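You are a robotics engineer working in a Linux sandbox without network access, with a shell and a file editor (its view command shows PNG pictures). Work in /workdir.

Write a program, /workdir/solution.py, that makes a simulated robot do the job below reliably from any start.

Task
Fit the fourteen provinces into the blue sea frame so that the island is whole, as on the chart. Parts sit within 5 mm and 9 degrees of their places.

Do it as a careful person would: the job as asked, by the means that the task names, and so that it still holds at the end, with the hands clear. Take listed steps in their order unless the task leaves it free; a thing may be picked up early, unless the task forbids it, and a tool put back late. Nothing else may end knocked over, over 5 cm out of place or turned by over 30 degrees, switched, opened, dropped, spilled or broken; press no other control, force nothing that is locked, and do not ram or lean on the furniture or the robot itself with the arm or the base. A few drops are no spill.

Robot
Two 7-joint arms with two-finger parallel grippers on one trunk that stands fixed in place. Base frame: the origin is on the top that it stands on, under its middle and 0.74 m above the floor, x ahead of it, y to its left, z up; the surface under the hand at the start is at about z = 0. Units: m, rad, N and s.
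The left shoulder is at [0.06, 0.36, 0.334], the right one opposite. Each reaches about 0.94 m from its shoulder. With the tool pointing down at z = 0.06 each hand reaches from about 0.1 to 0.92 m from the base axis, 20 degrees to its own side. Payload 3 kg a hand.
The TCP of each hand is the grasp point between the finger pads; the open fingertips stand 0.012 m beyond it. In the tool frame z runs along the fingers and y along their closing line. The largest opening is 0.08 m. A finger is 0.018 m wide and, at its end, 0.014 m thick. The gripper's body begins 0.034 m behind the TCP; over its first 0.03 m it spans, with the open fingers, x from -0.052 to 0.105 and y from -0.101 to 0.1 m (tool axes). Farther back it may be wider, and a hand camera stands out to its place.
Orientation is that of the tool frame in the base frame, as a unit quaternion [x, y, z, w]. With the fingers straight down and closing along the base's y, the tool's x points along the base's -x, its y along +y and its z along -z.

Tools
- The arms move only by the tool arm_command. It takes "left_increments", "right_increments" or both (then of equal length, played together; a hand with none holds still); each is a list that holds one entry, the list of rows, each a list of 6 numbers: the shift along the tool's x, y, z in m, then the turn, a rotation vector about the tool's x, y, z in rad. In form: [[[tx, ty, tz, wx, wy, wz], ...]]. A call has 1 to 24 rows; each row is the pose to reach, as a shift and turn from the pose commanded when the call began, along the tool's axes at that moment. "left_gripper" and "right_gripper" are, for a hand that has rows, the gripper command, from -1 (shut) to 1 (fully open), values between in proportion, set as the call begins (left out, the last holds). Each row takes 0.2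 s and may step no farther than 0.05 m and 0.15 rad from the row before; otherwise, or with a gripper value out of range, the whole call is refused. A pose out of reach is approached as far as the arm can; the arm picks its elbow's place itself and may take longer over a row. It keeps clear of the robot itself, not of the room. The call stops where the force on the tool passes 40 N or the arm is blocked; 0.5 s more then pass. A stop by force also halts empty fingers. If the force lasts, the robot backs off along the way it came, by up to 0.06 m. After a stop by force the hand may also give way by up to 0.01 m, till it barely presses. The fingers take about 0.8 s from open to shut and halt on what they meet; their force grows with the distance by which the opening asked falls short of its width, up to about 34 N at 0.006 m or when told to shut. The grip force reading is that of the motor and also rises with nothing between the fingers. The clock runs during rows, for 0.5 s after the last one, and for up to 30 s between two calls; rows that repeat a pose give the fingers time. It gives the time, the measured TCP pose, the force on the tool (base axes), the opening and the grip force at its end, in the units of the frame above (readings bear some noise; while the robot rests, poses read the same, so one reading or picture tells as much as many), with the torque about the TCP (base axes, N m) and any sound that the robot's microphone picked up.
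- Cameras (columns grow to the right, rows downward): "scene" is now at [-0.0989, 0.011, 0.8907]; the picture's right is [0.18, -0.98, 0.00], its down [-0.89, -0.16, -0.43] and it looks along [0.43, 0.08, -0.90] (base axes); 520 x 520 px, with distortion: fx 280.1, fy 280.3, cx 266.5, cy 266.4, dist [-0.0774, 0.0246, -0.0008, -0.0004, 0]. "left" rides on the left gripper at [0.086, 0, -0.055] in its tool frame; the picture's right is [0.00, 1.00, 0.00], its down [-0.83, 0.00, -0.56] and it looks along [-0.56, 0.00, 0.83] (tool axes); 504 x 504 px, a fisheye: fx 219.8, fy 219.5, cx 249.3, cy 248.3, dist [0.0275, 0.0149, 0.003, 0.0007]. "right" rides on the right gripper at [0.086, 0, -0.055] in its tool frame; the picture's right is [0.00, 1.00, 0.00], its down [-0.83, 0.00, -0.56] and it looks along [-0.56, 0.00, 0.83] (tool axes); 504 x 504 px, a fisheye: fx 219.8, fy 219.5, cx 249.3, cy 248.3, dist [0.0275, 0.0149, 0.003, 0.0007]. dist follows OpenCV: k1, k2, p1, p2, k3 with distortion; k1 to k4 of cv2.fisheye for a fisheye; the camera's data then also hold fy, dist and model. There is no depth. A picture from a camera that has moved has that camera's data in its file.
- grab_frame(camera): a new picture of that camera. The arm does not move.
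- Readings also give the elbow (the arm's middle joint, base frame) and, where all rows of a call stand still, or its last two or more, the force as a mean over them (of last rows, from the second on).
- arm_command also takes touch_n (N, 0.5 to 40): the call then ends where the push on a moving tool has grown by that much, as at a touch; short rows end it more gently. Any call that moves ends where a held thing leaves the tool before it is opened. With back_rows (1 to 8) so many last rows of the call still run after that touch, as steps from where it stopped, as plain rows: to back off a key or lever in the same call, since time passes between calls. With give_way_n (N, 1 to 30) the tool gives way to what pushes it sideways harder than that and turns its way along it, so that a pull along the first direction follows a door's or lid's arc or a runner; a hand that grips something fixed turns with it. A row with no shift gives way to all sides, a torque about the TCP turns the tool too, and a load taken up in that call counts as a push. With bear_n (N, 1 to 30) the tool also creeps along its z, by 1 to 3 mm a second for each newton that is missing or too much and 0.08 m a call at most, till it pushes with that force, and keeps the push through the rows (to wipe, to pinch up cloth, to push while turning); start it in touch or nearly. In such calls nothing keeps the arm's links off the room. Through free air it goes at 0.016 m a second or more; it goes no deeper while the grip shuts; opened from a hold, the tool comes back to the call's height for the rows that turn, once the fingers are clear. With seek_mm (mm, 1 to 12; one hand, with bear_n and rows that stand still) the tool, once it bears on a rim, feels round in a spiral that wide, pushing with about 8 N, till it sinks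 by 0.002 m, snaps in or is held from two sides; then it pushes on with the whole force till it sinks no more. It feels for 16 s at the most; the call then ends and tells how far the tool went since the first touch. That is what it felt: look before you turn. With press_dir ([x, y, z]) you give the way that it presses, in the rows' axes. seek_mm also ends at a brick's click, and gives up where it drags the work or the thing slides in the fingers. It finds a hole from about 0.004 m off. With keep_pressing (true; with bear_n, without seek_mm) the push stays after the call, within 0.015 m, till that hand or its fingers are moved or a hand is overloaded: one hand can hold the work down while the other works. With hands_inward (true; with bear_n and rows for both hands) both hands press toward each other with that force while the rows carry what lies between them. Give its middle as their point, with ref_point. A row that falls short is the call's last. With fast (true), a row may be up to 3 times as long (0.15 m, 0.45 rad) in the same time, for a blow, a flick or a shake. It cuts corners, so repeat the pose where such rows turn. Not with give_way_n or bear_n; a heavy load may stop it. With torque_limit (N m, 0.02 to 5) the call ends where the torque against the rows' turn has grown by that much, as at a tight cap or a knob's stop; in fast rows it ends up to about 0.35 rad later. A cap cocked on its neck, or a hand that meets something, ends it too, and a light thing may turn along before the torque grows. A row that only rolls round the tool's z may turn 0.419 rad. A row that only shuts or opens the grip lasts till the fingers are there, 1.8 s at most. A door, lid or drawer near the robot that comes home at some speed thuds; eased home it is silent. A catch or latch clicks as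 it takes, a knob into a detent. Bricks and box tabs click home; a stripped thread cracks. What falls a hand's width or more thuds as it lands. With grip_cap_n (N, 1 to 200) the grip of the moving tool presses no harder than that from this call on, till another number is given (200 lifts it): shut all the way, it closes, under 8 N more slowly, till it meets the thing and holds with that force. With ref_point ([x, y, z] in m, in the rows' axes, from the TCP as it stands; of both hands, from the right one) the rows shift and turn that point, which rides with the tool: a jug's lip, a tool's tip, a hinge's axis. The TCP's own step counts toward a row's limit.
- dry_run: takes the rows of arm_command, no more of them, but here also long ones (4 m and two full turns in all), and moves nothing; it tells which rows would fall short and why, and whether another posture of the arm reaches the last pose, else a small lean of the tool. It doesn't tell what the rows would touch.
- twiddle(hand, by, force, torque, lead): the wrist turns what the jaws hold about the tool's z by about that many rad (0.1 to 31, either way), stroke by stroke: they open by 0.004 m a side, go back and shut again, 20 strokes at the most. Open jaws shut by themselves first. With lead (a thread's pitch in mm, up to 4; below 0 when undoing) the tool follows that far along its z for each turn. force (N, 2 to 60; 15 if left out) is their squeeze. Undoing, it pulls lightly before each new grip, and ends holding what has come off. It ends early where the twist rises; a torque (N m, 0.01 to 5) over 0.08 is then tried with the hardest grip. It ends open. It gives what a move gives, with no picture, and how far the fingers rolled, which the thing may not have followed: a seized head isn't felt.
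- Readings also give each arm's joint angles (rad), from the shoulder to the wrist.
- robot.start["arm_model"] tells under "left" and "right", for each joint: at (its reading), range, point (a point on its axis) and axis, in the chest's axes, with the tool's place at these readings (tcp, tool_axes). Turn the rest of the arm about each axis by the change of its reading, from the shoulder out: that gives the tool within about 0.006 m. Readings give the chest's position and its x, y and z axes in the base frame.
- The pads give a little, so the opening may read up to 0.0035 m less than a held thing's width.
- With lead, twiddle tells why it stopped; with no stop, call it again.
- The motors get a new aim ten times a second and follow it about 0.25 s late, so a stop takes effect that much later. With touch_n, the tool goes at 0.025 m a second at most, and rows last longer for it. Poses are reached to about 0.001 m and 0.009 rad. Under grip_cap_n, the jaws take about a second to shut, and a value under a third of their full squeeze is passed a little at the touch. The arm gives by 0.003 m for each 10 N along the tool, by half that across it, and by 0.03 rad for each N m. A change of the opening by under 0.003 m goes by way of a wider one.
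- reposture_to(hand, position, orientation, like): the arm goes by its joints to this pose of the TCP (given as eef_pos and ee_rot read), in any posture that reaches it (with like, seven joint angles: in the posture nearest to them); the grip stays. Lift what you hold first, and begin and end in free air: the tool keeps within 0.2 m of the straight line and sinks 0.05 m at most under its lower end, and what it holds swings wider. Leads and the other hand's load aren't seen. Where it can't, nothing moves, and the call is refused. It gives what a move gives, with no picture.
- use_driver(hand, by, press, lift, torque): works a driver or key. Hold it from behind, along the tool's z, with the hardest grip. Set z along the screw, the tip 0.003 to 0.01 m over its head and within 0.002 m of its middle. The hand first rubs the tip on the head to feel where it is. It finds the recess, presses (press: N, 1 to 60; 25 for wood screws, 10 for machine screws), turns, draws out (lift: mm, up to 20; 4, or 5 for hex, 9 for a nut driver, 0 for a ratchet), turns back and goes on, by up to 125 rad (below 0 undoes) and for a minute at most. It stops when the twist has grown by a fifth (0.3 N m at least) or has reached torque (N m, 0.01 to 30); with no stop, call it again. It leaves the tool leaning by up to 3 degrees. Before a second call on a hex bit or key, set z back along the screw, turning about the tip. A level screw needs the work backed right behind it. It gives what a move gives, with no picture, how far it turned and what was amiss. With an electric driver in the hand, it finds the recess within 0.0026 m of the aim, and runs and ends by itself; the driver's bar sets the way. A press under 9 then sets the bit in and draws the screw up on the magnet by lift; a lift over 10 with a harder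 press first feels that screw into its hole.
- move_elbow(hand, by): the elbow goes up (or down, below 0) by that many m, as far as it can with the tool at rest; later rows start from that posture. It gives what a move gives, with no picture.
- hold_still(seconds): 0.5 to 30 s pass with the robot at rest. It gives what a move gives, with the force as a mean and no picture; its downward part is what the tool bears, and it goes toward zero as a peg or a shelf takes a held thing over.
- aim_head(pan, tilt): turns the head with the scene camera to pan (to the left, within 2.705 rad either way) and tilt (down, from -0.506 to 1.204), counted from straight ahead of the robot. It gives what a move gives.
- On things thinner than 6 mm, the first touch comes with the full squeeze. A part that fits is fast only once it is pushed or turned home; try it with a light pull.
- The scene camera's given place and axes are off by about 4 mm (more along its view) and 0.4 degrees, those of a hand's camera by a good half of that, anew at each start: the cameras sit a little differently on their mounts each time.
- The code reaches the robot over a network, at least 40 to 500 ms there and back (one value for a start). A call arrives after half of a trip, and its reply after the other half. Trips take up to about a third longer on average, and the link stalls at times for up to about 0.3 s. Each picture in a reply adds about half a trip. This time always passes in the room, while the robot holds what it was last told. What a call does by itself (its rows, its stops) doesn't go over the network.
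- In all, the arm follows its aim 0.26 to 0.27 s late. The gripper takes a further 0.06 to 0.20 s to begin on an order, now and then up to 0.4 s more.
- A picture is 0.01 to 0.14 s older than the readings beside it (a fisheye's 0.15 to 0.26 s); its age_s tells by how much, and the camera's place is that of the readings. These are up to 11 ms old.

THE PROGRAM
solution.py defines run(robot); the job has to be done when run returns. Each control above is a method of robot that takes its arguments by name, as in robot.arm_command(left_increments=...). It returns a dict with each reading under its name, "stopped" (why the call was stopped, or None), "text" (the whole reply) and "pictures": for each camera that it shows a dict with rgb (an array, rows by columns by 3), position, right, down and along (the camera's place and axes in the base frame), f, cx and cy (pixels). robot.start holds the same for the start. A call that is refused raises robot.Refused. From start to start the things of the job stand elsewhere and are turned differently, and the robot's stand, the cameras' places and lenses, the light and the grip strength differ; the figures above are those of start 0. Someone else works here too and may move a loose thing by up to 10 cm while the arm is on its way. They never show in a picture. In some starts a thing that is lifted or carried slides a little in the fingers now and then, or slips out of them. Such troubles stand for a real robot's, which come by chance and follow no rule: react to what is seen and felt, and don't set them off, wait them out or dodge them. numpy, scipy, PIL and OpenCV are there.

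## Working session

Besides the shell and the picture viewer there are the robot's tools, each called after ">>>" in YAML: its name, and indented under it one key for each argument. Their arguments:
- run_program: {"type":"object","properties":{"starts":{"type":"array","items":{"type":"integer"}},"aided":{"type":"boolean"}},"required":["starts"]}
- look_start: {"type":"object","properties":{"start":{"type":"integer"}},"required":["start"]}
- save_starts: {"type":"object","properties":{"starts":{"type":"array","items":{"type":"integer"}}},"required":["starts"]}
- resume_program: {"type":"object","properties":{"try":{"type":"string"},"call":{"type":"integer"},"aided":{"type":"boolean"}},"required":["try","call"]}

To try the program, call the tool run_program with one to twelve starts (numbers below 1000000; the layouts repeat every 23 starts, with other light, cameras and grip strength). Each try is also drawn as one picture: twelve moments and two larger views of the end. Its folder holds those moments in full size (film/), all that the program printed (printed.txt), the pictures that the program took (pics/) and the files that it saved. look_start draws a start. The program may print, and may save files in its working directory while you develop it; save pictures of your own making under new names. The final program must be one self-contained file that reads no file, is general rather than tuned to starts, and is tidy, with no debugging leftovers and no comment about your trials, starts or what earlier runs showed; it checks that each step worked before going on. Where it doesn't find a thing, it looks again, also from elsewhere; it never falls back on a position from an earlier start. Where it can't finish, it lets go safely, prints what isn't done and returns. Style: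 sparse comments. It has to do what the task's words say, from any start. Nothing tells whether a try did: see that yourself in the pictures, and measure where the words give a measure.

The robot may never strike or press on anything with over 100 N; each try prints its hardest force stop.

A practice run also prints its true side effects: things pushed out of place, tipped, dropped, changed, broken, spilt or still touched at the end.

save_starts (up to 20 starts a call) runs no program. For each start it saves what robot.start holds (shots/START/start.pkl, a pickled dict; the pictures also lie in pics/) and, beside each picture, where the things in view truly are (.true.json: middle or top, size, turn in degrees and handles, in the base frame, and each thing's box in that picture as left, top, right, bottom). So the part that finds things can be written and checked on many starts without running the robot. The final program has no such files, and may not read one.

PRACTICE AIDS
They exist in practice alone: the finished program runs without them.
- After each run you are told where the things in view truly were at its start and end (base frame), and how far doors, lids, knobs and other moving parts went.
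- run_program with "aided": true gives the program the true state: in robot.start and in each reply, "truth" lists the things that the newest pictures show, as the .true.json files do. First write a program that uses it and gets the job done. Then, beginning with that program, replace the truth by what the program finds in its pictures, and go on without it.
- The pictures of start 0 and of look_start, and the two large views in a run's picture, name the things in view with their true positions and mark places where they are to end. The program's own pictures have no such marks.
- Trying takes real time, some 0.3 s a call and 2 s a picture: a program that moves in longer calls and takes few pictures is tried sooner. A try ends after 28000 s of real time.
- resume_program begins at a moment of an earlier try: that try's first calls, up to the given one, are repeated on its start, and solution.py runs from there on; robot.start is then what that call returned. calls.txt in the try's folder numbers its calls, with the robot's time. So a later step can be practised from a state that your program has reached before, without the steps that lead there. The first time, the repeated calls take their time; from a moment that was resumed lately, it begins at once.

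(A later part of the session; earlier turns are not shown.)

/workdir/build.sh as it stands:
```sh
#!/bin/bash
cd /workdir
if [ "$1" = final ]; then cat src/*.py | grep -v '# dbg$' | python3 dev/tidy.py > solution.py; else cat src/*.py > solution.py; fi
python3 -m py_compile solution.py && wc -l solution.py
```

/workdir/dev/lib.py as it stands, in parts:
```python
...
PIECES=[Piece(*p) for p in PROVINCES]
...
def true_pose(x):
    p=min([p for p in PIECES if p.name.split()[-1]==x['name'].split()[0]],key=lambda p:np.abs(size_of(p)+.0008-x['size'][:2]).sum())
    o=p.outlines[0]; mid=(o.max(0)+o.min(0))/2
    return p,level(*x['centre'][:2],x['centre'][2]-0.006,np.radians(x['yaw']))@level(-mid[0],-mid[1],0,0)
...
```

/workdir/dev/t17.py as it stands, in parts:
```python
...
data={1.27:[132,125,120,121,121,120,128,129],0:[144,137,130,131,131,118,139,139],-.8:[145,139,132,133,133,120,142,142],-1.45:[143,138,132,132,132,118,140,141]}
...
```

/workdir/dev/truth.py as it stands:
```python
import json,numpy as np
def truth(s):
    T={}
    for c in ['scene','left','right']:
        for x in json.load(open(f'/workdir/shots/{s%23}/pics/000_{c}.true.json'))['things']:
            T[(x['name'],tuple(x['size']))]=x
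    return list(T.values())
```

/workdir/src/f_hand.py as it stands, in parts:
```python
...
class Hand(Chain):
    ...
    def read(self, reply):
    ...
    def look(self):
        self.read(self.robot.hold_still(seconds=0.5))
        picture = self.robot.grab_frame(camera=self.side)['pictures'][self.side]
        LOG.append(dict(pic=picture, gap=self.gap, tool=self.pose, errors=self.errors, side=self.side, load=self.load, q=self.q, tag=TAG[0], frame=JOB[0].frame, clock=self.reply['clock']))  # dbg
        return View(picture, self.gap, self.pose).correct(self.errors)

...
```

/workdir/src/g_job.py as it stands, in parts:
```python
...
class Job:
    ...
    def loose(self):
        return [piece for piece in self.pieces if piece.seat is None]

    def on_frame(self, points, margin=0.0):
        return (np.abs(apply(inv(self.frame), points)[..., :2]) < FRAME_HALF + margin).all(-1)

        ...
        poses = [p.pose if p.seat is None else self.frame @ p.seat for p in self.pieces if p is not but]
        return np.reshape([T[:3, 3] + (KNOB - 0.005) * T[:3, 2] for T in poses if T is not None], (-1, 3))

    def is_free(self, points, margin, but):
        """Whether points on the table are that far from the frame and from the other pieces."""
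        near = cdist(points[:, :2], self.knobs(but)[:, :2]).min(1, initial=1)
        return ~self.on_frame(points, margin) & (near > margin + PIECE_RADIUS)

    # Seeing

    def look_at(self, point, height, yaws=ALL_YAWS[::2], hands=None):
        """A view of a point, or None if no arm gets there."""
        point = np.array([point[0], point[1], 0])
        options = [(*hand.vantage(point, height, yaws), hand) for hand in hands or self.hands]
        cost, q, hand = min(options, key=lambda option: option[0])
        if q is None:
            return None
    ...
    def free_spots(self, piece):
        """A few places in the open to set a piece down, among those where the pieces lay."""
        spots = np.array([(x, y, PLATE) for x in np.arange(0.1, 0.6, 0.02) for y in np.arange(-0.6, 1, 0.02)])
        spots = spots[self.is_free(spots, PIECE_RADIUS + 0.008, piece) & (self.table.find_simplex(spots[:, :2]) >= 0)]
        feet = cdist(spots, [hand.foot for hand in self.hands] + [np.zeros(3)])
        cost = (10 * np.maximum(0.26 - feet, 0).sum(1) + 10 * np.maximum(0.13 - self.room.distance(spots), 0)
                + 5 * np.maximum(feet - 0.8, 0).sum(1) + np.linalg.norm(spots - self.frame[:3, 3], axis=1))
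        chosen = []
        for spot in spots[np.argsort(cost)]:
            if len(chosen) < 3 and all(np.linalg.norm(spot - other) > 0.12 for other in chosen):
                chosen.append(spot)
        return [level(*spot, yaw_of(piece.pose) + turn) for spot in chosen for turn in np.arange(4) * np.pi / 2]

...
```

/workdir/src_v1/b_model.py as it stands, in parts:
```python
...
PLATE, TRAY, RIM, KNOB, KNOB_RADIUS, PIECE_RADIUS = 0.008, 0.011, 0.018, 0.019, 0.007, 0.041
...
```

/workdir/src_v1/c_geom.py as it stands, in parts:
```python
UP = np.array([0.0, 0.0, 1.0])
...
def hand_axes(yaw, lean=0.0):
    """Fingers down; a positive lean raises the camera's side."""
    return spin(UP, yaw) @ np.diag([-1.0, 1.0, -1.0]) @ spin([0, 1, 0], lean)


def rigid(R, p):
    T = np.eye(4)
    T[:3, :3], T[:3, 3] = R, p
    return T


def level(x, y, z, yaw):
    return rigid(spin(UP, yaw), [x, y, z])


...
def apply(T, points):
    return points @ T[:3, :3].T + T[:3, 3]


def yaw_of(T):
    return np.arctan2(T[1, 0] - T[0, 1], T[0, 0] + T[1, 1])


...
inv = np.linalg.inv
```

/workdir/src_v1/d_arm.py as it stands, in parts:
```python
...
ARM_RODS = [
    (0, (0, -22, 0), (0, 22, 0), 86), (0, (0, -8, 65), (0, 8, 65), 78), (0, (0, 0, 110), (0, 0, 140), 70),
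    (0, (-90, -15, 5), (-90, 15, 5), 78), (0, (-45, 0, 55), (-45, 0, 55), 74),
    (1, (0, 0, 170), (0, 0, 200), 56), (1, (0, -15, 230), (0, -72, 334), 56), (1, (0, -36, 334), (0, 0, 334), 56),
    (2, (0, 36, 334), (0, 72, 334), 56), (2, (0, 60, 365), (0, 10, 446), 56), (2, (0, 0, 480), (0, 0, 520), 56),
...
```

```bash
cd /workdir && cat >> dev/t17.py <<'EOF'
print('cylinder at (7,-7)')
c=L.foot[:2]+[.007,-.007]
def cyl(T,S): return 1e3*(np.linalg.norm(apply(T,S[:,:3])[:,:2]-c,axis=1)-S[:,3]).min()
for bear,rs in data.items():
    u=np.array([np.cos(bear),np.sin(bear),0]); o=[]
    for r,(rel,lean,z) in zip(rs,cases):
        T=rigid(hand_axes(bear+np.pi+rel,lean),L.foot+u*r/1e3+z*UP)
        o.append('%.0f/%.0f'%tuple(cyl(T,S) for S in (H,Fi)))
    print(bear,o)
for bear,r,rel,lean in((0,155,np.pi,0),(0,142,np.pi,-.25),(0,143,0,.7),(-.8,146,0,.7),(.8,139,0,.7),(0,202,1.57,0),(-.8,210,1.57,0),(-.8,157,np.pi,0)):
    u=np.array([np.cos(bear),np.sin(bear),0]);T=rigid(hand_axes(bear+rel,lean),L.foot+u*r/1e3+.05*UP)
    print(bear,r,rel,lean,'%.0f/%.0f'%tuple(cyl(T,S) for S in (H,Fi)))
EOF
python3 dev/t17.py | sed -n '/cyl/,$p'
```

```text
cylinder at (7,-7)
1.27 ['99/127', '98/120', '100/115', '101/116', '101/116', '110/115', '101/119', '102/117']
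0 ['99/127', '98/120', '98/113', '99/114', '99/114', '96/102', '100/118', '100/115']
-0.8 ['97/126', '97/120', '97/114', '98/115', '98/115', '95/102', '100/117', '100/117']
-1.45 ['97/126', '98/121', '99/115', '99/115', '99/115', '95/101', '100/116', '101/119']
0 155 3.141592653589793 0 95/138
0 142 3.141592653589793 -0.25 97/125
0 143 0 0.7 92/127
-0.8 146 0 0.7 92/128
0.8 139 0 0.7 96/129
0 202 1.57 0 92/149
-0.8 210 1.57 0 97/154
-0.8 157 3.141592653589793 0 94/138
```

```bash
cd /workdir && python3 -c "
from PIL import Image
ims=[Image.open(f).convert('RGB') for f in ('runs/013_start11/film/09_146s.png','shots/17/pics/000_scene.png')]
print([i.size for i in ims])
o=Image.new('RGB',(1400,700))
o.paste(ims[0].crop((130,200,330,400)).resize((700,700),Image.LANCZOS),(0,0)); o.paste(ims[1].crop((130,200,330,400)).resize((700,700),Image.LANCZOS),(700,0)); o.save('dev/m1.png')"
```

```text
[(640, 400), (520, 520)]
```

View /workdir/dev/m1.png

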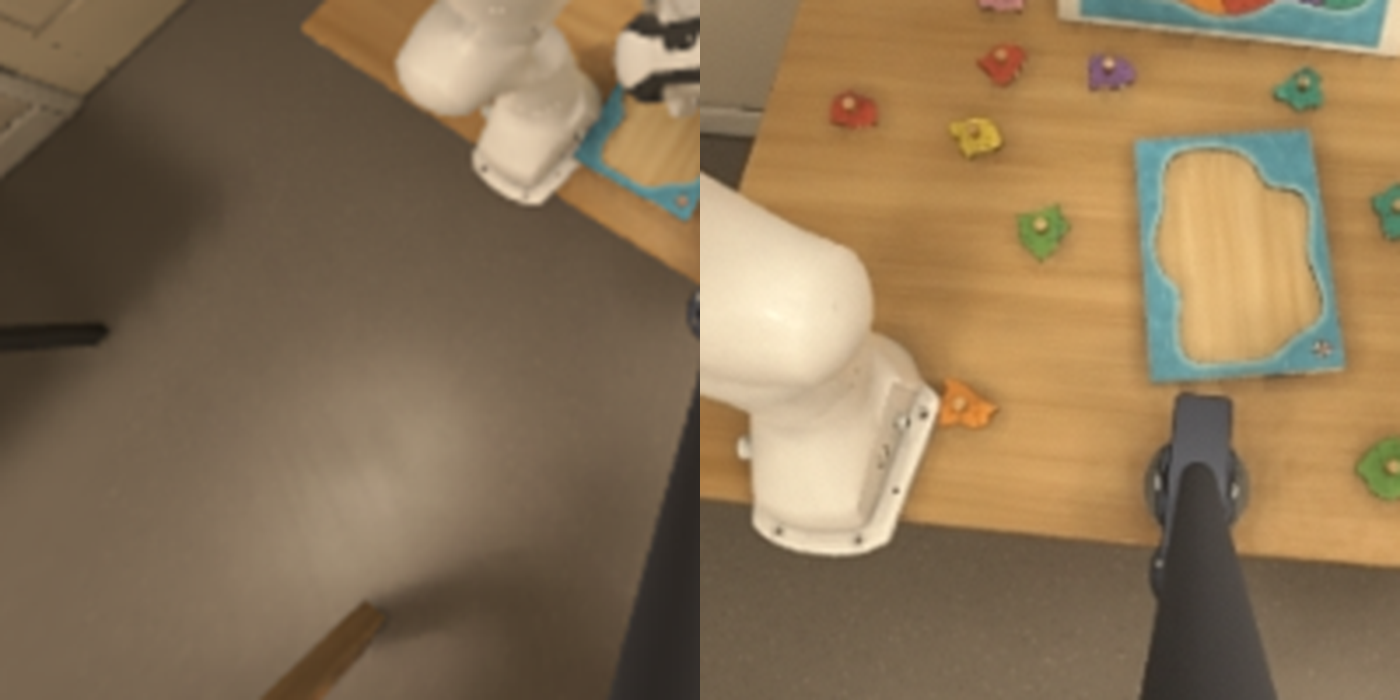

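```bash
cd /workdir && python3 - <<'EOF'
import re
p='src/d_arm.py'; s=open(p).read()
old=s[s.index("    (0, (0, -22, 0)"):s.index("    (1, (0, 0, 170)")]
s=s.replace(old,"    (0, (7, 7, 0), (7, 7, 180), 70), (0, (0, -22, -5), (0, 22, -5), 58), (0, (-50, 0, 40), (-100, 0, 10), 74),\n")
open(p,'w').write(s)
p='src/g_job.py'; s=open(p).read()
old=s[s.index("    def is_free"):s.index("    # Seeing")]
s=s.replace(old,'''    def is_free(self, points, margin, but):
        """Whether points on the table are that far from the frame and from the other pieces."""
        taken = [apply(p.pose, scale * p.points) for p in self.loose() if p is not but and p.pose is not None
                 for scale in (0.4, 1)]
        near = cdist(points[:, :2], np.reshape(np.concatenate(taken + [np.zeros((0, 3))]), (-1, 3))[:, :2]).min(1, initial=1)
        return ~self.on_frame(points, margin) & (near > margin)

''')
s=s.replace("PIECE_RADIUS + 0.008, piece)","PIECE_RADIUS + 0.015, piece)")
open(p,'w').write(s)
EOF
python3 dev/t17.py | head -11; python3 dev/t16.py | cut -c1-60,110-220; python3 dev/t15.py 6 11 17
```

```text
1.27 ['30/45', '29/38', '30/33', '31/37', '31/47', '40/36', '31/34', '32/38']
0 ['30/58', '29/51', '29/44', '29/46', '29/45', '26/34', '31/48', '31/46']
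-0.8 ['28/57', '28/51', '28/44', '28/46', '28/46', '25/34', '31/47', '31/47']
-1.45 ['28/55', '29/50', '30/45', '29/47', '29/46', '25/33', '31/46', '32/47']
0 155 3.141592653589793 0 26/68
0 142 3.141592653589793 -0.25 29/55
0 143 0 0.7 25/57
-0.8 146 0 0.7 25/58
0.8 139 0 0.7 28/60
0 202 1.57 0 22/80
-0.8 157 3.141592653589793 0 25/68
6 northern green [0.118  0.2381]
   knob-0.25/0.004 24 -0.006509956425052005 right [ 1.7503  wn 0.1697 (link 5) rest 0.023 floor 0.0475 knob 0.0450 lim 1.016
   knob-0.35/0.005 24 -0.000882479327007954 right [ 1.4265  wn 0.1678 (link 5) rest 0.029 floor 0.0377 knob 0.0409 lim 0.992
   knob-0.45/0.005 24 0.005379292905997438 right [ 1.3079  0n 0.1638 (link 5) rest 0.035 floor 0.0273 knob 0.0339 lim 0.690
   knob-0.45/0.008 24 0.008366988346181714 right [ 1.2859  0n 0.1631 (link 5) rest 0.038 floor 0.0273 knob 0.0330 lim 0.681
   knob-0.55/0.008 24 -0.02174672639154118 right [ 2.8043  1n 0.1600 (link 5) rest 0.014 floor 0.0168 knob 0.0500 lim 0.033
   knob0.70/0.004 24 -0.005894028241210412 right [0.8291 0.80 (link 5) rest 0.024 floor 0.0287 knob 0.0145 lim 0.893
   knob0.90/0.006 24 -0.027271857853603323 right [ 0.1866  1n 0.1493 (link 5) rest 0.005 floor 0.0149 knob 0.0719 lim 0.046
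   knob1.10/0.006 24 -0.07075324548047712 right [ 2.8003  1. 0.1677 (link 5) rest -0.038 floor 0.0004 knob 0.1181 lim 0.037
   plate 36 0.014093779895176059 right [ 1.237   0.6611  0.2link 5) rest 0.044 floor 0.0288 knob 0.0246 lim 0.644
11 northern green [0.097  0.4751]
   knob-0.25/0.004 24 -0.007734247539872563 left [-0.6631  0n 0.0223 (link 7) rest 0.382 floor 0.0475 knob 0.1542 lim 0.098
   knob-0.35/0.005 24 -0.0010451348864747717 left [-0.8753  wn 0.0290 (link 7) rest 0.407 floor 0.0377 knob 0.1405 lim 0.207
   knob-0.45/0.005 24 0.005581652948289648 left [-0.7564  0. 0.0356 (link 7) rest 0.422 floor 0.0273 knob 0.1396 lim 0.066
   knob-0.45/0.008 24 0.008580066041791998 left [-0.7469  0. 0.0386 (link 7) rest 0.423 floor 0.0273 knob 0.1394 lim 0.056
   knob-0.55/0.008 24 -0.021770856110097766 left [-2.5024  0n 0.0092 (link 7) rest 0.370 floor 0.0167 knob 0.1861 lim 0.017
   knob0.70/0.004 24 -0.006848055810623015 left [ 1.2568  1. 0.0232 (link 7) rest 0.147 floor 0.0288 knob 0.0895 lim 0.060
   knob0.90/0.006 24 -0.027193647599611195 left [ 1.4191  1. 0.0176 (link 7) rest 0.093 floor 0.0149 knob 0.0493 lim 0.060
   knob1.10/0.006 24 -0.07095936984663065 left [ 1.5225  1.5-0.0025 (link 7) rest 0.055 floor 0.0003 knob 0.0549 lim 0.114
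   plate 36 0.014722132281014714 left [-1.994   0.6202  0.77ink 7) rest 0.400 floor 0.0289 knob 0.1486 lim 0.150
17 southern orange [0.0615 0.2414]
   knob-0.25/0.004 24 -0.020930889886643614 left [ 0.9191  0n 0.0091 (link 7) rest 0.047 floor 0.0475 knob 0.1424 lim 0.082
   knob-0.35/0.005 24 -0.015218279644934012 left [ 0.6215  0n 0.0148 (link 7) rest 0.044 floor 0.0377 knob 0.1352 lim 0.131
   knob-0.45/0.005 24 -0.008732243849589802 right [ 0.3613  wn 0.1629 (link 5) rest 0.021 floor 0.0273 knob 0.0942 lim 0.403
   knob-0.45/0.008 24 -0.005737695501824597 right [ 0.3489  wn 0.1621 (link 5) rest 0.024 floor 0.0273 knob 0.0931 lim 0.395
   knob-0.55/0.008 24 -0.021669067827851492 right [-2.7709 -wn 0.1579 (link 5) rest 0.016 floor 0.0168 knob 0.1113 lim 0.066
   knob0.70/0.004 24 -0.019101749411198934 right [ 0.6     1n 0.1877 (link 5) rest 0.011 floor 0.0288 knob 0.1508 lim 0.074
   knob0.90/0.006 24 -0.02714871944756249 right [-2.8089 -1. 0.1579 (link 5) rest 0.025 floor 0.0150 knob 0.1130 lim 0.006
   knob1.10/0.006 24 -0.07099347117147192 right [-0.3243 -1. 0.1844 (link 5) rest 0.014 floor 0.0003 knob 0.1334 lim 0.098
   plate 29 0.0063693768946849055 right [ 0.482   1.0951  0.(link 5) rest 0.036 floor 0.0289 knob 0.1021 lim 0.608
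6 crowd -0.157 8s l2.7/0.0 l3.8/0.0 NONE[eastern green r=0.140 l6.2/-0.43 w0.014 [ 0.34 -0.18]]->1.2 l2.1/0.0 l1.3/0.0 l2.3/0.0 l2.0/0.0 NONE[northern green r=0.135 r6.2/-0.43 w0.014 [0.34 0.34]]->2.0 r1.4/0.0 l2.3/0.0 r1.7/0.0 r1.8/0.0 r2.1/0.0 l2.6/0.3
11 crowd 0.038 7s l4.8/0.0 r2.7/0.0 r2.9/0.3 l5.4/0.6 r2.8/-0.2 r2.0/0.0 l4.3/0.5 NONE[northern green r=0.121 l9.4/-0.34 w0.050 [0.34 0.22]]->2.2 l2.6/0.3 l3.8/0.3 l4.0/0.3 r2.0/0.0 l3.9/0.3
17 crowd -0.030 8s l2.3/0.0 r2.6/0.0 l7.2/0.5[eastern green r=0.173 l5.4/0.48 w0.014 [ 0.3  -0.18]]->2.2 r2.4/0.0 r2.6/0.3 l2.0/0.0 l2.0/0.0 r2.2/0.0 r2.2/0.0 l2.8/0.0 NONE[southern orange r=0.119 r8.9/-0.34 w0.029 [0.26 0.14]]->1.5 l2.0/0.0 l1.9/0.0 l2.5/0.0
```

```bash
cd /workdir && python3 - <<'EOF'
p='src/f_hand.py'; s=open(p).read()
s=s.replace("""        picture = self.robot.grab_frame(camera=self.side)['pictures'][self.side]
""","""        picture = self.robot.grab_frame(camera=self.side)['pictures'][self.side]
""")
s=s.replace("""        self.read(self.robot.hold_still(seconds=0.5))
        picture = self.robot.grab_frame(camera=self.side)['pictures'][self.side]
""","""        self.read(self.robot.hold_still(seconds=0.5))
        reply = self.robot.grab_frame(camera=self.side)
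        picture = reply['pictures'][self.side]
""")
s=s.replace("clock=self.reply['clock']))","clock=self.reply['clock'], truth=reply.get('truth')))")
open(p,'w').write(s)
EOF
cat > dev/rep.py <<'EOF'
# summary of a debug run: events and, for aided runs, the end state against the truth
exec(open('/workdir/dev/lib.py').read())
import re
def things(e):
    t=e.get('truth') or []
    return t['things'] if isinstance(t,dict) else t
def true_pose3(x):
    c=[p for p in PIECES if p.name.split()[-1]==x['name'].split()[0]]
    return true_pose(x)
def state(e):
    T=things(e); f=[x for x in T if 'sea frame' in x['name']]
    F=level(*f[0]['centre'][:2],RIM,np.radians(f[0]['yaw'])) if f else None
    return F,{p.name:(P,x) for (p,P),x in ((true_pose(x),x) for x in T if 'province piece' in x['name'])}
if __name__=='__main__':
  for d in sys.argv[1:]:
    txt=open(d+'/printed.txt').read().split('\n')
    print('#####',d)
    ins=[int(l.split('IN after')[1].split()[0]) for l in txt if 'IN after' in l]
    print('retries',ins)
    for l in txt:
        if re.search('BLOCKED|STOP|SOUND|REFUSED|OTHER|stray|Not done|Stopped|Trace|Error|free frame|set down|blocked|calibrated',l) or ('==' in l and 'direct' not in l): print(l[:230])
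    if os.path.exists(d+'/log.pkl'):
        L=pickle.load(open(d+'/log.pkl','rb')); F,P=None,{}
        for e in L[-2:]:
            f,p=state(e); F=f if f is not None else F; P.update(p)
        if F is not None:
            D={p.name:inv(F@p.home)@P[p.name][0] for p in PIECES if p.name in P}
            print('end: %d seen, worst %.1f mm %.1f deg, z %.1f..%.1f'%(len(D),max(np.hypot(*v[:2,3]) for v in D.values())*1e3,np.degrees(max(abs(yaw_of(v)) for v in D.values())),min(v[2,3] for v in D.values())*1e3,max(v[2,3] for v in D.values())*1e3),'clock',L[-1]['clock'])
EOF
./build.sh
```

```text
1339 solution.py
```

>>> run_program:
  starts: [6,11,17]
  aided: true

```text
start 6: the program ran to its end; ended at 787 s after 562 calls; force stops 0; side effects: none; picture: runs/014_start6/film.png
truly, at the start (base frame, m): blue sea frame middle [0.332, 0.021, 0.009], turned -91.0 degrees; yellow province piece middle [0.372, 0.259, 0.014], turned 180.0 degrees; green province piece middle [0.12, 0.234, 0.014], turned 1.0 degrees; pink province piece middle [0.441, -0.166, 0.014], turned 0.0 degrees; orange province piece middle [0.417, -0.245, 0.014], turned 172.0 degrees; purple province piece middle [0.49, 0.034, 0.014], turned 70.0 degrees; red province piece middle [0.46, 0.498, 0.014], turned -150.0 degrees; teal province piece middle [0.501, 0.352, 0.014], turned 24.0 degrees; yellow province piece middle [0.16, -0.044, 0.014], turned -154.0 degrees; green province piece middle [0.07, -0.223, 0.014], turned 160.0 degrees; pink province piece middle [0.265, 0.513, 0.014], turned 15.0 degrees; orange province piece middle [0.206, 0.229, 0.014], turned 135.0 degrees; red province piece middle [0.471, 0.247, 0.014], turned 15.0 degrees; purple province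 piece middle [0.558, -0.235, 0.014], turned 7.0 degrees; teal province piece middle [0.266, -0.321, 0.014], turned 126.0 degrees; island chart middle [0.641, 0.04, 0.133], turned -90.0 degrees
truly, at the end (base frame, m): blue sea frame middle [0.332, 0.021, 0.009], turned -91.0 degrees; yellow province piece middle [0.392, 0.065, 0.025], turned -92.0 degrees; green province piece middle [0.382, 0.012, 0.025], turned -92.0 degrees; pink province piece middle [0.39, -0.045, 0.025], turned -91.0 degrees; orange province piece middle [0.344, 0.111, 0.025], turned -93.0 degrees; purple province piece middle [0.309, 0.061, 0.025], turned -91.0 degrees; red province piece middle [0.35, 0.058, 0.025], turned -91.0 degrees; teal province piece middle [0.326, 0.01, 0.025], turned -91.0 degrees; yellow province piece middle [0.349, -0.018, 0.025], turned -91.0 degrees; green province piece middle [0.35, -0.073, 0.025], turned -91.0 degrees; pink province piece middle [0.29, 0.114, 0.025], turned -91.0 degrees; orange province piece middle [0.274, 0.056, 0.025], turned -90.0 degrees; red province piece middle [0.275, 0.006, 0.025], turned -90.0 degrees; purple province piece middle [0.298, -0.036, 0.025], turned -91.0 degrees; teal province piece middle [0.295, -0.08, 0.025], turned -91.0 degrees
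.5  0. ]
  759   slid [0.17 -0.22 1.84 | 0.04 0.18 -0.01] [-0.2  0.  -0.4]
  760   floor [0.27 0.28 1.04 | 0.04 0.18 -0.01] [-0.6  1.9  4.6]
  768   frame share 0.97 moved [-0.03 -0.02 0.00 | 0.00 0.00 0.06]
  768     seat southern orange    0.04 [1.18 -0.47 0.00 | 0.00 0.00 0.20] [1.58 0.63 0.00 | 0.00 0.00 -0.52]
  768     seat western purple     0.82 [1.96 0.63 0.00 | 0.00 0.00 -0.75] [2.78 0.62 0.00 | 0.00 0.00 -0.24]
  768     seat western orange     0.31 [0.95 1.15 0.00 | 0.00 0.00 -0.92] [1.48 1.57 0.00 | 0.00 0.00 -2.05]
  768     seat south-west pink    0.47 [0.27 0.28 0.00 | 0.00 0.00 -0.01] [1.13 0.74 0.00 | 0.00 0.00 0.44]
  772   frame share 0.94 moved [0.37 -0.58 0.00 | 0.00 0.00 -0.01]
  775   frame share 0.97 moved [-0.24 0.04 0.00 | 0.00 0.00 0.04]
  775 inspect south-east teal    [0.485 0.458] 0.57 [2.69 -1.92 -3.17 | 0.00 0.00 -0.10] [0.22 -0.83 0.00 | 0.00 0.00 -0.22]
  775 inspect eastern purple     [0.791 0.676] 0.40 [0.34 -0.70 0.45 | 0.00 0.00 -0.35] [0.51 -0.32 0.00 | 0.00 0.00 -0.88]
  775 inspect eastern green      [0.558 0.541] 0.71 [1.80 -1.42 -1.17 | 0.00 0.00 0.01] [0.82 -1.15 0.00 | 0.00 0.00 0.21]
  775 inspect southern red       [0.85 0.83] 0.00 [0.24 0.16 -0.05 | 0.00 0.00 0.12] [0.28 -0.14 0.00 | 0.00 0.00 0.00]
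  775 inspect north-east pink    [0.626 0.878] 0.42 [1.37 -1.87 -0.05 | 0.00 0.00 -0.92] [0.69 -0.08 0.00 | 0.00 0.00 -1.31]
  775 inspect inland yellow      [0.812 0.819] 0.36 [1.93 -0.23 -0.61 | 0.00 0.00 -0.82] [0.98 0.48 0.00 | 0.00 0.00 0.25]
  775 inspect inland teal        [0.824 0.805] 0.67 [1.43 -0.04 0.99 | 0.00 0.00 -0.31] [2.35 -0.32 0.00 | 0.00 0.00 -0.05]
  775 inspect northern green     [0.853 0.85 ] 0.55 [2.36 -0.34 -0.45 | 0.00 0.00 -0.96] [1.81 -0.61 0.00 | 0.00 0.00 -0.79]
  775 inspect north-west yellow  [0.818 0.821] 0.50 [2.48 0.34 -0.31 | 0.00 0.00 -1.20] [2.26 0.28 0.00 | 0.00 0.00 -1.29]
  775 inspect inland red         [0.773 0.759] 0.04 [-0.53 2.12 -2.56 | 0.00 0.00 -6.97] [0.51 0.81 0.00 | 0.00 0.00 -1.75]
  775 inspect southern orange    [0.868 0.828] 0.09 [0.28 -0.16 -1.14 | 0.00 0.00 -0.30] [1.18 -0.47 0.00 | 0.00 0.00 0.20]
  775 inspect western purple     [0.85 0.85] 0.58 [2.69 0.60 -0.45 | 0.00 0.00 -0.39] [2.78 0.62 0.00 | 0.00 0.00 -0.24]
  775 inspect western orange     [0.863 0.858] 0.29 [1.42 0.61 0.45 | 0.00 0.00 -2.34] [0.95 1.15 0.00 | 0.00 0.00 -0.92]
  775 inspect south-west pink    [0.795 0.785] 0.13 [0.60 0.90 1.61 | 0.00 0.00 -0.90] [1.13 0.74 0.00 | 0.00 0.00 0.44]

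start 11: the program ran to its end; ended at 1267 s after 766 calls; force stops 0; side effects: none; picture: runs/014_start11/film.png
truly, at the start (base frame, m): blue sea frame middle [0.146, 0.194, 0.009], turned -178.0 degrees; yellow province piece middle [0.338, 0.458, 0.014], turned -152.0 degrees; green province piece middle [0.099, 0.471, 0.014], turned 0.0 degrees; pink province piece middle [0.457, -0.024, 0.014], turned 120.0 degrees; orange province piece middle [0.354, -0.1, 0.014], turned -158.0 degrees; purple province piece middle [0.4, 0.657, 0.014], turned -88.0 degrees; red province piece middle [0.583, 0.711, 0.014], turned 146.0 degrees; teal province piece middle [0.219, 0.51, 0.014], turned -3.0 degrees; yellow province piece middle [0.366, 0.098, 0.014], turned -178.0 degrees; green province piece middle [0.25, -0.047, 0.014], turned 172.0 degrees; pink province piece middle [0.477, 0.423, 0.014], turned -106.0 degrees; red province piece middle [0.562, 0.615, 0.014], turned -60.0 degrees; purple province piece middle [0.456, 0.088, 0.014], turned -68.0 degrees; teal province piece middle [0.396, 0.182, 0.014], turned -57.0 degrees; island chart middle [0.651, 0.293, 0.133], turned -90.0 degrees; lighthouse lantern middle [0.408, -0.236, 0.011], turned 180.0 degrees
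truly, at the end (base frame, m): blue sea frame middle [0.16, 0.163, 0.009], turned -180.0 degrees; yellow province piece middle [0.206, 0.103, 0.025], turned 179.0 degrees; green province piece middle [0.152, 0.113, 0.025], turned 179.0 degrees; pink province piece middle [0.095, 0.104, 0.025], turned 178.0 degrees; orange province piece middle [0.25, 0.152, 0.025], turned 179.0 degrees; purple province piece middle [0.201, 0.188, 0.025], turned 179.0 degrees; red province piece middle [0.197, 0.145, 0.025], turned 180.0 degrees; teal province piece middle [0.15, 0.169, 0.025], turned -180.0 degrees; yellow province piece middle [0.121, 0.145, 0.025], turned 179.0 degrees; green province piece middle [0.066, 0.143, 0.025], turned 179.0 degrees; pink province piece middle [0.252, 0.207, 0.025], turned 180.0 degrees; orange province piece middle [0.193, 0.223, 0.025], turned -180.0 degrees; red province piece middle [0.144, 0.22, 0.025], turned -179.0 degrees; purple province piece middle [0.103, 0.196, 0.025], turned 180.0 degrees; teal province piece middle [0.059, 0.198, 0.025], turned 179.0 degrees
21   slid [-0.07 0.49 2.33 | -0.09 0.02 -0.10] [-0.8 -0.8  0.3]
 1222   floor [0.24 0.33 -0.47 | 0.02 -0.02 -0.03] [-0.2 -0.3  2.1]
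 1230   frame share 0.86 moved [0.42 -0.00 0.00 | 0.00 0.00 -0.00]
 1230     seat southern orange    0.09 [1.56 -0.49 0.00 | 0.00 0.00 0.19] [1.80 -0.28 0.00 | 0.00 0.00 -0.21]
 1230     seat western purple     0.62 [0.36 -0.59 0.00 | 0.00 0.00 -1.09] [1.14 -0.88 0.00 | 0.00 0.00 -0.75]
 1230     seat western orange     0.35 [0.58 1.48 0.00 | 0.00 0.00 -1.09] [1.59 0.97 0.00 | 0.00 0.00 -0.95]
 1230     seat south-west pink    0.35 [0.24 0.33 0.00 | 0.00 0.00 -0.03] [0.49 -0.07 0.00 | 0.00 0.00 -0.94]
 1251   frame share 0.87 moved [-0.53 0.14 0.00 | 0.00 0.00 -0.00]
 1259   frame share 0.91 moved [-0.23 0.13 0.00 | 0.00 0.00 -0.00]
 1259 inspect south-east teal    [0.861 0.751] 0.53 [1.02 -1.35 -0.18 | 0.00 0.00 -0.54] [0.65 -0.56 0.00 | 0.00 0.00 -0.27]
 1259 inspect eastern purple     [0.886 0.846] 0.40 [0.90 -0.42 -0.11 | 0.00 0.00 -0.31] [1.08 0.59 0.00 | 0.00 0.00 0.26]
 1259 inspect eastern green      [0.91  0.583] 0.44 [1.21 -1.34 0.05 | 0.00 0.00 -0.53] [0.88 -0.12 0.00 | 0.00 0.00 -0.13]
 1259 inspect southern red       [0.863 0.865] 0.01 [2.63 0.20 0.74 | 0.00 0.00 -2.31] [1.43 0.69 0.00 | 0.00 0.00 1.59]
 1259 inspect north-east pink    [0.848 0.614] 0.33 [1.53 -1.69 0.01 | 0.00 0.00 -1.96] [1.50 -1.48 0.00 | 0.00 0.00 -2.00]
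 1259 inspect inland yellow      [0.83  0.809] 0.35 [1.98 -0.34 -0.28 | 0.00 0.00 -1.22] [0.85 0.09 0.00 | 0.00 0.00 -0.22]
 1259 inspect inland teal        [0.82  0.826] 0.71 [1.42 -0.35 -0.47 | 0.00 0.00 0.25] [1.57 -1.05 0.00 | 0.00 0.00 -0.48]
 1259 inspect northern green     [0.839 0.833] 0.56 [2.34 -0.15 0.02 | 0.00 0.00 -1.18] [2.43 -0.20 0.00 | 0.00 0.00 -0.85]
 1259 inspect north-west yellow  [0.831 0.805] 0.48 [0.95 0.43 -0.60 | 0.00 0.00 -0.43] [0.46 0.71 0.00 | 0.00 0.00 -0.99]
 1259 inspect inland red         [0.788 0.773] 0.10 [2.52 0.76 -1.85 | 0.00 0.00 -0.47] [1.79 0.41 0.00 | 0.00 0.00 -0.90]
 1259 inspect southern orange    [0.811 0.885] 0.09 [1.40 -2.31 0.78 | 0.00 0.00 -2.92] [1.56 -0.49 0.00 | 0.00 0.00 0.19]
 1259 inspect western purple     [0.827 0.855] 0.44 [1.49 -0.72 -0.39 | 0.00 0.00 -0.40] [1.14 -0.88 0.00 | 0.00 0.00 -0.75]
 1259 inspect western orange     [0.69  0.856] 0.30 [1.71 0.30 0.12 | 0.00 0.00 -2.12] [0.58 1.48 0.00 | 0.00 0.00 -1.09]
 1259 inspect south-west pink    [0.511 0.824] 0.32 [0.86 0.49 0.30 | 0.00 0.00 -0.55] [0.24 0.33 0.00 | 0.00 0.00 -0.03]

start 17: the program ran to its end; ended at 763 s after 574 calls; force stops 0; side effects: none; picture: runs/014_start17/film.png
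truly, at the start (base frame, m): blue sea frame middle [0.255, -0.021, 0.009], turned -171.0 degrees; yellow province piece middle [0.375, 0.287, 0.014], turned -149.0 degrees; green province piece middle [0.259, 0.187, 0.014], turned -64.0 degrees; pink province piece middle [0.558, -0.32, 0.014], turned 115.0 degrees; orange province piece middle [0.226, -0.246, 0.014], turned -2.0 degrees; purple province piece middle [0.471, 0.139, 0.014], turned -91.0 degrees; red province piece middle [0.395, 0.435, 0.014], turned 78.0 degrees; teal province piece middle [0.47, -0.084, 0.014], turned -2.0 degrees; yellow province piece middle [0.309, -0.311, 0.014], turned -173.0 degrees; green province piece middle [0.036, -0.186, 0.014], turned 15.0 degrees; pink province piece middle [0.578, 0.291, 0.014], turned 91.0 degrees; orange province piece middle [0.059, 0.239, 0.014], turned 78.0 degrees; red province piece middle [0.474, 0.269, 0.014], turned -52.0 degrees; purple province piece middle [0.444, -0.263, 0.014], turned 19.0 degrees; teal province piece middle [0.319, -0.197, 0.014], turned -68.0 degrees; island chart middle [0.632, 0.0, 0.133], turned -92.0 degrees
truly, at the end (base frame, m): blue sea frame middle [0.255, -0.021, 0.009], turned -171.0 degrees; yellow province piece middle [0.309, -0.073, 0.025], turned -172.0 degrees; green province piece middle [0.255, -0.073, 0.025], turned -171.0 degrees; pink province piece middle [0.2, -0.091, 0.025], turned -172.0 degrees; orange province piece middle [0.345, -0.017, 0.025], turned -172.0 degrees; purple province piece middle [0.29, 0.009, 0.025], turned -171.0 degrees; red province piece middle [0.294, -0.033, 0.025], turned -171.0 degrees; teal province piece middle [0.243, -0.017, 0.025], turned -170.0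 degrees; yellow province piece middle [0.219, -0.045, 0.025], turned -170.0 degrees; green province piece middle [0.165, -0.056, 0.025], turned -171.0 degrees; pink province piece middle [0.34, 0.035, 0.025], turned -173.0 degrees; orange province piece middle [0.057, 0.251, 0.014], turned 67.0 degrees; red province piece middle [0.231, 0.033, 0.025], turned -171.0 degrees; purple province piece middle [0.193, 0.003, 0.025], turned -171.0 degrees; teal province piece middle [0.148, -0.003, 0.025], turned -171.0 degrees
d red         [0.775 0.778] 0.07 [1.84 1.57 -3.91 | 0.00 0.00 0.48] [1.40 1.16 0.00 | 0.00 0.00 -0.61]
  738 inspect western purple     [0.834 0.845] 0.71 [1.60 0.90 -1.64 | 0.00 0.00 -0.44] [1.63 0.90 0.00 | 0.00 0.00 -0.26]
  738 inspect western orange     [0.646 0.854] 0.32 [1.37 1.15 -0.59 | 0.00 0.00 -2.26] [0.97 1.31 0.00 | 0.00 0.00 -0.96]
  738 inspect south-west pink    [0.786 0.79 ] 0.17 [-1.54 1.41 -0.49 | 0.00 0.00 -0.92] [-1.07 1.51 0.00 | 0.00 0.00 -2.17]
  738 BLOCKED it is out of reach
  738 BLOCKED it is out of reach
  738 BLOCKED it is out of reach
  738 BLOCKED it is out of reach
  738 BLOCKED it is out of reach
  738 BLOCKED it is out of reach
  738 BLOCKED it is out of reach
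  749   frame share 0.92 moved [-0.09 0.25 0.00 | 0.00 0.00 0.04]
  753   frame share 0.94 moved [0.21 -0.33 0.00 | 0.00 0.00 -0.05]
  753 inspect south-east teal    [0.9   0.774] 0.53 [0.99 -0.72 0.32 | 0.00 0.00 -0.08] [0.82 -0.86 0.00 | 0.00 0.00 -0.46]
  753 inspect eastern purple     [0.894 0.862] 0.40 [-0.20 -0.28 -0.33 | 0.00 0.00 0.13] [0.10 -0.75 0.00 | 0.00 0.00 0.03]
  753 inspect eastern green      [0.881 0.549] 0.49 [0.67 -0.86 0.36 | 0.00 0.00 0.48] [0.93 -1.21 0.00 | 0.00 0.00 0.04]
  753 inspect southern red       [0.895 0.874] 0.28 [-0.45 -0.60 -0.44 | 0.00 0.00 0.05] [-0.02 -0.96 0.00 | 0.00 0.00 -0.45]
  753 inspect north-east pink    [0.904 0.653] 0.34 [0.73 -0.06 0.18 | 0.00 0.00 -1.83] [0.77 -0.25 0.00 | 0.00 0.00 -2.04]
  753 inspect inland yellow      [0.842 0.822] 0.35 [0.73 -0.20 0.94 | 0.00 0.00 -0.14] [0.88 -0.40 0.00 | 0.00 0.00 0.39]
  753 inspect inland teal        [0.823 0.811] 0.66 [1.23 0.14 -0.31 | 0.00 0.00 0.70] [1.05 0.10 0.00 | 0.00 0.00 0.62]
  753 inspect northern green     [0.841 0.829] 0.56 [1.61 0.73 -0.23 | 0.00 0.00 -0.27] [1.72 0.45 0.00 | 0.00 0.00 -0.13]
  753 inspect north-west yellow  [0.697 0.819] 0.54 [1.08 0.50 -0.07 | 0.00 0.00 -0.62] [1.46 0.60 0.00 | 0.00 0.00 -1.13]
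  753 inspect inland red         [0.776 0.782] 0.07 [2.11 1.19 -2.53 | 0.00 0.00 0.22] [1.40 1.16 0.00 | 0.00 0.00 -0.61]
  753 inspect western purple     [0.837 0.844] 0.68 [1.60 0.88 -1.18 | 0.00 0.00 -0.38] [1.63 0.90 0.00 | 0.00 0.00 -0.26]
  753 inspect western orange     [0.633 0.856] 0.31 [1.30 1.15 -0.05 | 0.00 0.00 -2.12] [0.97 1.31 0.00 | 0.00 0.00 -0.96]
  753 inspect south-west pink    [0.779 0.801] 0.15 [-0.95 2.17 0.17 | 0.00 0.00 -2.80] [-1.07 1.51 0.00 | 0.00 0.00 -2.17]
Not done: the southern orange province is not in its place.
```

```bash
cd /workdir && python3 dev/rep.py runs/014_start6 runs/014_start11 runs/014_start17 | uniq; grep -n -A14 '== southern orange' runs/014_start17/printed.txt | cut -c1-200 | head -50
```

```text
##### runs/014_start6
retries [0, 0, 0, 0, 0, 0, 0, 0, 0, 0, 0, 0, 0, 0]
   62 calibrated left 4 [   0.513    0.989    0.383   -0.352    4.203   -3.53     2.723  -94.567 -124.411] [0.333 0.022] -90.50915988070682
   97 calibrated right 4 [   1.608    1.748    8.66    -3.164    1.11     2.874    0.711 -165.882  -24.532] [0.333 0.022] -91.10522569332645
  197 == eastern green left [ 0.34 -0.18] 6.05 lean -0.43 width 0.014 [ 0.347  1.06   1.043  2.161 -1.703  0.481  0.639]
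  226   set down [ 0.34  -0.18   0.008]
  419 == northern green right [0.34 0.34] 6.09 lean -0.43 width 0.014 [ 0.629  0.753  0.751  2.126 -0.122  0.345 -1.309]
  457   set down [0.339 0.34  0.008]
end: 14 seen, worst 2.1 mm 2.0 deg, z 0.0..0.0 clock 775.2
##### runs/014_start11
retries [0, 0, 0, 0, 0, 0, 0, 0, 0, 0, 0, 0, 0, 0]
   52 calibrated right 4 [  2.003   1.036   1.334   1.623  -2.184   0.89   -2.678 -86.073  10.113] [0.146 0.195] -178.27970643437763
   84 calibrated left 2 [   1.921    2.197   -0.415    4.07    -1.94    -0.703    0.042 -129.019 -185.692] [0.146 0.195] -178.26340035309184
   84 free frame 0.038161172109242775 0.0007434800962369814 [ 0.015 -0.035] ('right', np.float64(0.5782246970934123), array([-0.132, -0.03 ,  0.007]))
  272 BLOCKED the left arm cannot take it there
  278   set down [0.563 0.616 0.008]
  310 BLOCKED it is not in the fingers as it should be
  326   set down [0.562 0.617 0.008]
  347 BLOCKED the left arm cannot take it there
  352   set down [0.562 0.618 0.008]
  382 BLOCKED it is not in the fingers as it should be
  392   set down [0.562 0.618 0.007]
  396 == southern red left [0.26 0.  ] 1.94 lean 0.00 width 0.014 [-0.487  0.506  0.01   2.153 -0.002  0.485  0.57 ]
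  425   set down [ 0.26  -0.     0.007]
  613 == northern green left [0.32 0.32] 9.38 lean -0.34 width 0.050 [-0.964  0.413 -0.576  2.754 -2.59  -0.456 -0.51 ]
  664   set down [0.32  0.32  0.009]
  896 BLOCKED the left arm has no room
  909   set down [0.402 0.66  0.008]
  924 BLOCKED no clear way for the left arm
  944   set down [0.402 0.661 0.007]
  960 BLOCKED no clear way for the left arm
  984   set down [0.402 0.661 0.008]
 1003 BLOCKED no clear way for the left arm
 1029   set down [0.401 0.661 0.008]
 1045 BLOCKED no clear way for the left arm
 1070   set down [0.401 0.661 0.008]
end: 14 seen, worst 2.3 mm 2.0 deg, z 0.0..0.0 clock 1259.1
##### runs/014_start17
retries [0, 0, 0, 0, 0, 0, 0, 0, 0, 0, 0, 0, 0]
  115 calibrated right 4 [   0.667   -1.378   -0.324    4.609    1.713    1.282   -0.15  -376.916 -109.264] [ 0.255 -0.021] -170.56283501105133
  149 calibrated left 4 [   0.335    0.497    3.641    0.593   -1.518   -0.133    0.545 -192.927 -145.044] [ 0.254 -0.021] -170.75321478872596
  213 == eastern green left [ 0.3  -0.18] 5.37 lean 0.48 width 0.014 [ 0.271  1.15   1.096  2.249 -1.788  0.484 -2.641]
  246   set down [ 0.3   -0.181  0.008]
  554 == southern orange right [0.38 0.16] 8.69 lean -0.34 width 0.029 [ 1.298  0.557  0.162  2.19  -1.134  0.117  1.173]
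  586 STOP right [0.053 0.218 0.067] 0.0 stopped (right hand): the held thing left the tool; the commanded pose is now the measured one
  586 BLOCKED the right arm did not arrive: stopped (right hand): the held thing left the tool; the commanded pose is now the measured one
  594 BLOCKED it is out of reach
  724 BLOCKED it is out of reach
  738 BLOCKED it is out of reach
Not done: the southern orange province is not in its place.
end: 14 seen, worst 300.5 mm 122.0 deg, z -11.0..0.0 clock 753.1
197:  554 == southern orange right [0.38 0.16] 8.69 lean -0.34 width 0.029 [ 1.298  0.557  0.162  2.19  -1.134  0.117  1.173]
198-  578   locate 0.80 0.88 [1.37 3.23 0.00 | 0.00 0.00 -0.23] [0.061 0.243 0.008]
199-  584   grip [-0.30 0.05 -0.26 | 0.04 -0.02 -0.05] [-0.37 -0.14 -0.33 | 0.04 -0.02 -0.05] 0.0279 of 0.0285
200-  586 STOP right [0.053 0.218 0.067] 0.0 stopped (right hand): the held thing left the tool; the commanded pose is now the measured one
201-  586 BLOCKED the right arm did not arrive: stopped (right hand): the held thing left the tool; the commanded pose is now the measured one
202-  594   seen southern orange [0.059 0.254] 68 0.45
203-  594 BLOCKED it is out of reach
204-  594 BLOCKED it is out of reach
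205-  594 BLOCKED it is out of reach
206-  594 BLOCKED it is out of reach
207-  594 BLOCKED it is out of reach
208-  594 BLOCKED it is out of reach
209-  594 == western purple right direct 1.87 lean 0.00 width 0.014 [ 0.885  0.687 -0.     1.806  0.     0.648  0.384]
210-  604   locate 0.78 1.00 [1.26 0.78 0.00 | 0.00 0.00 0.04] [0.472 0.142 0.008]
211-  609   grip [0.13 0.27 -0.30 | 0.03 -0.11 -0.20] [-0.00 0.30 -0.60 | 0.03 -0.11 -0.20] 0.0125 of 0.0140
```

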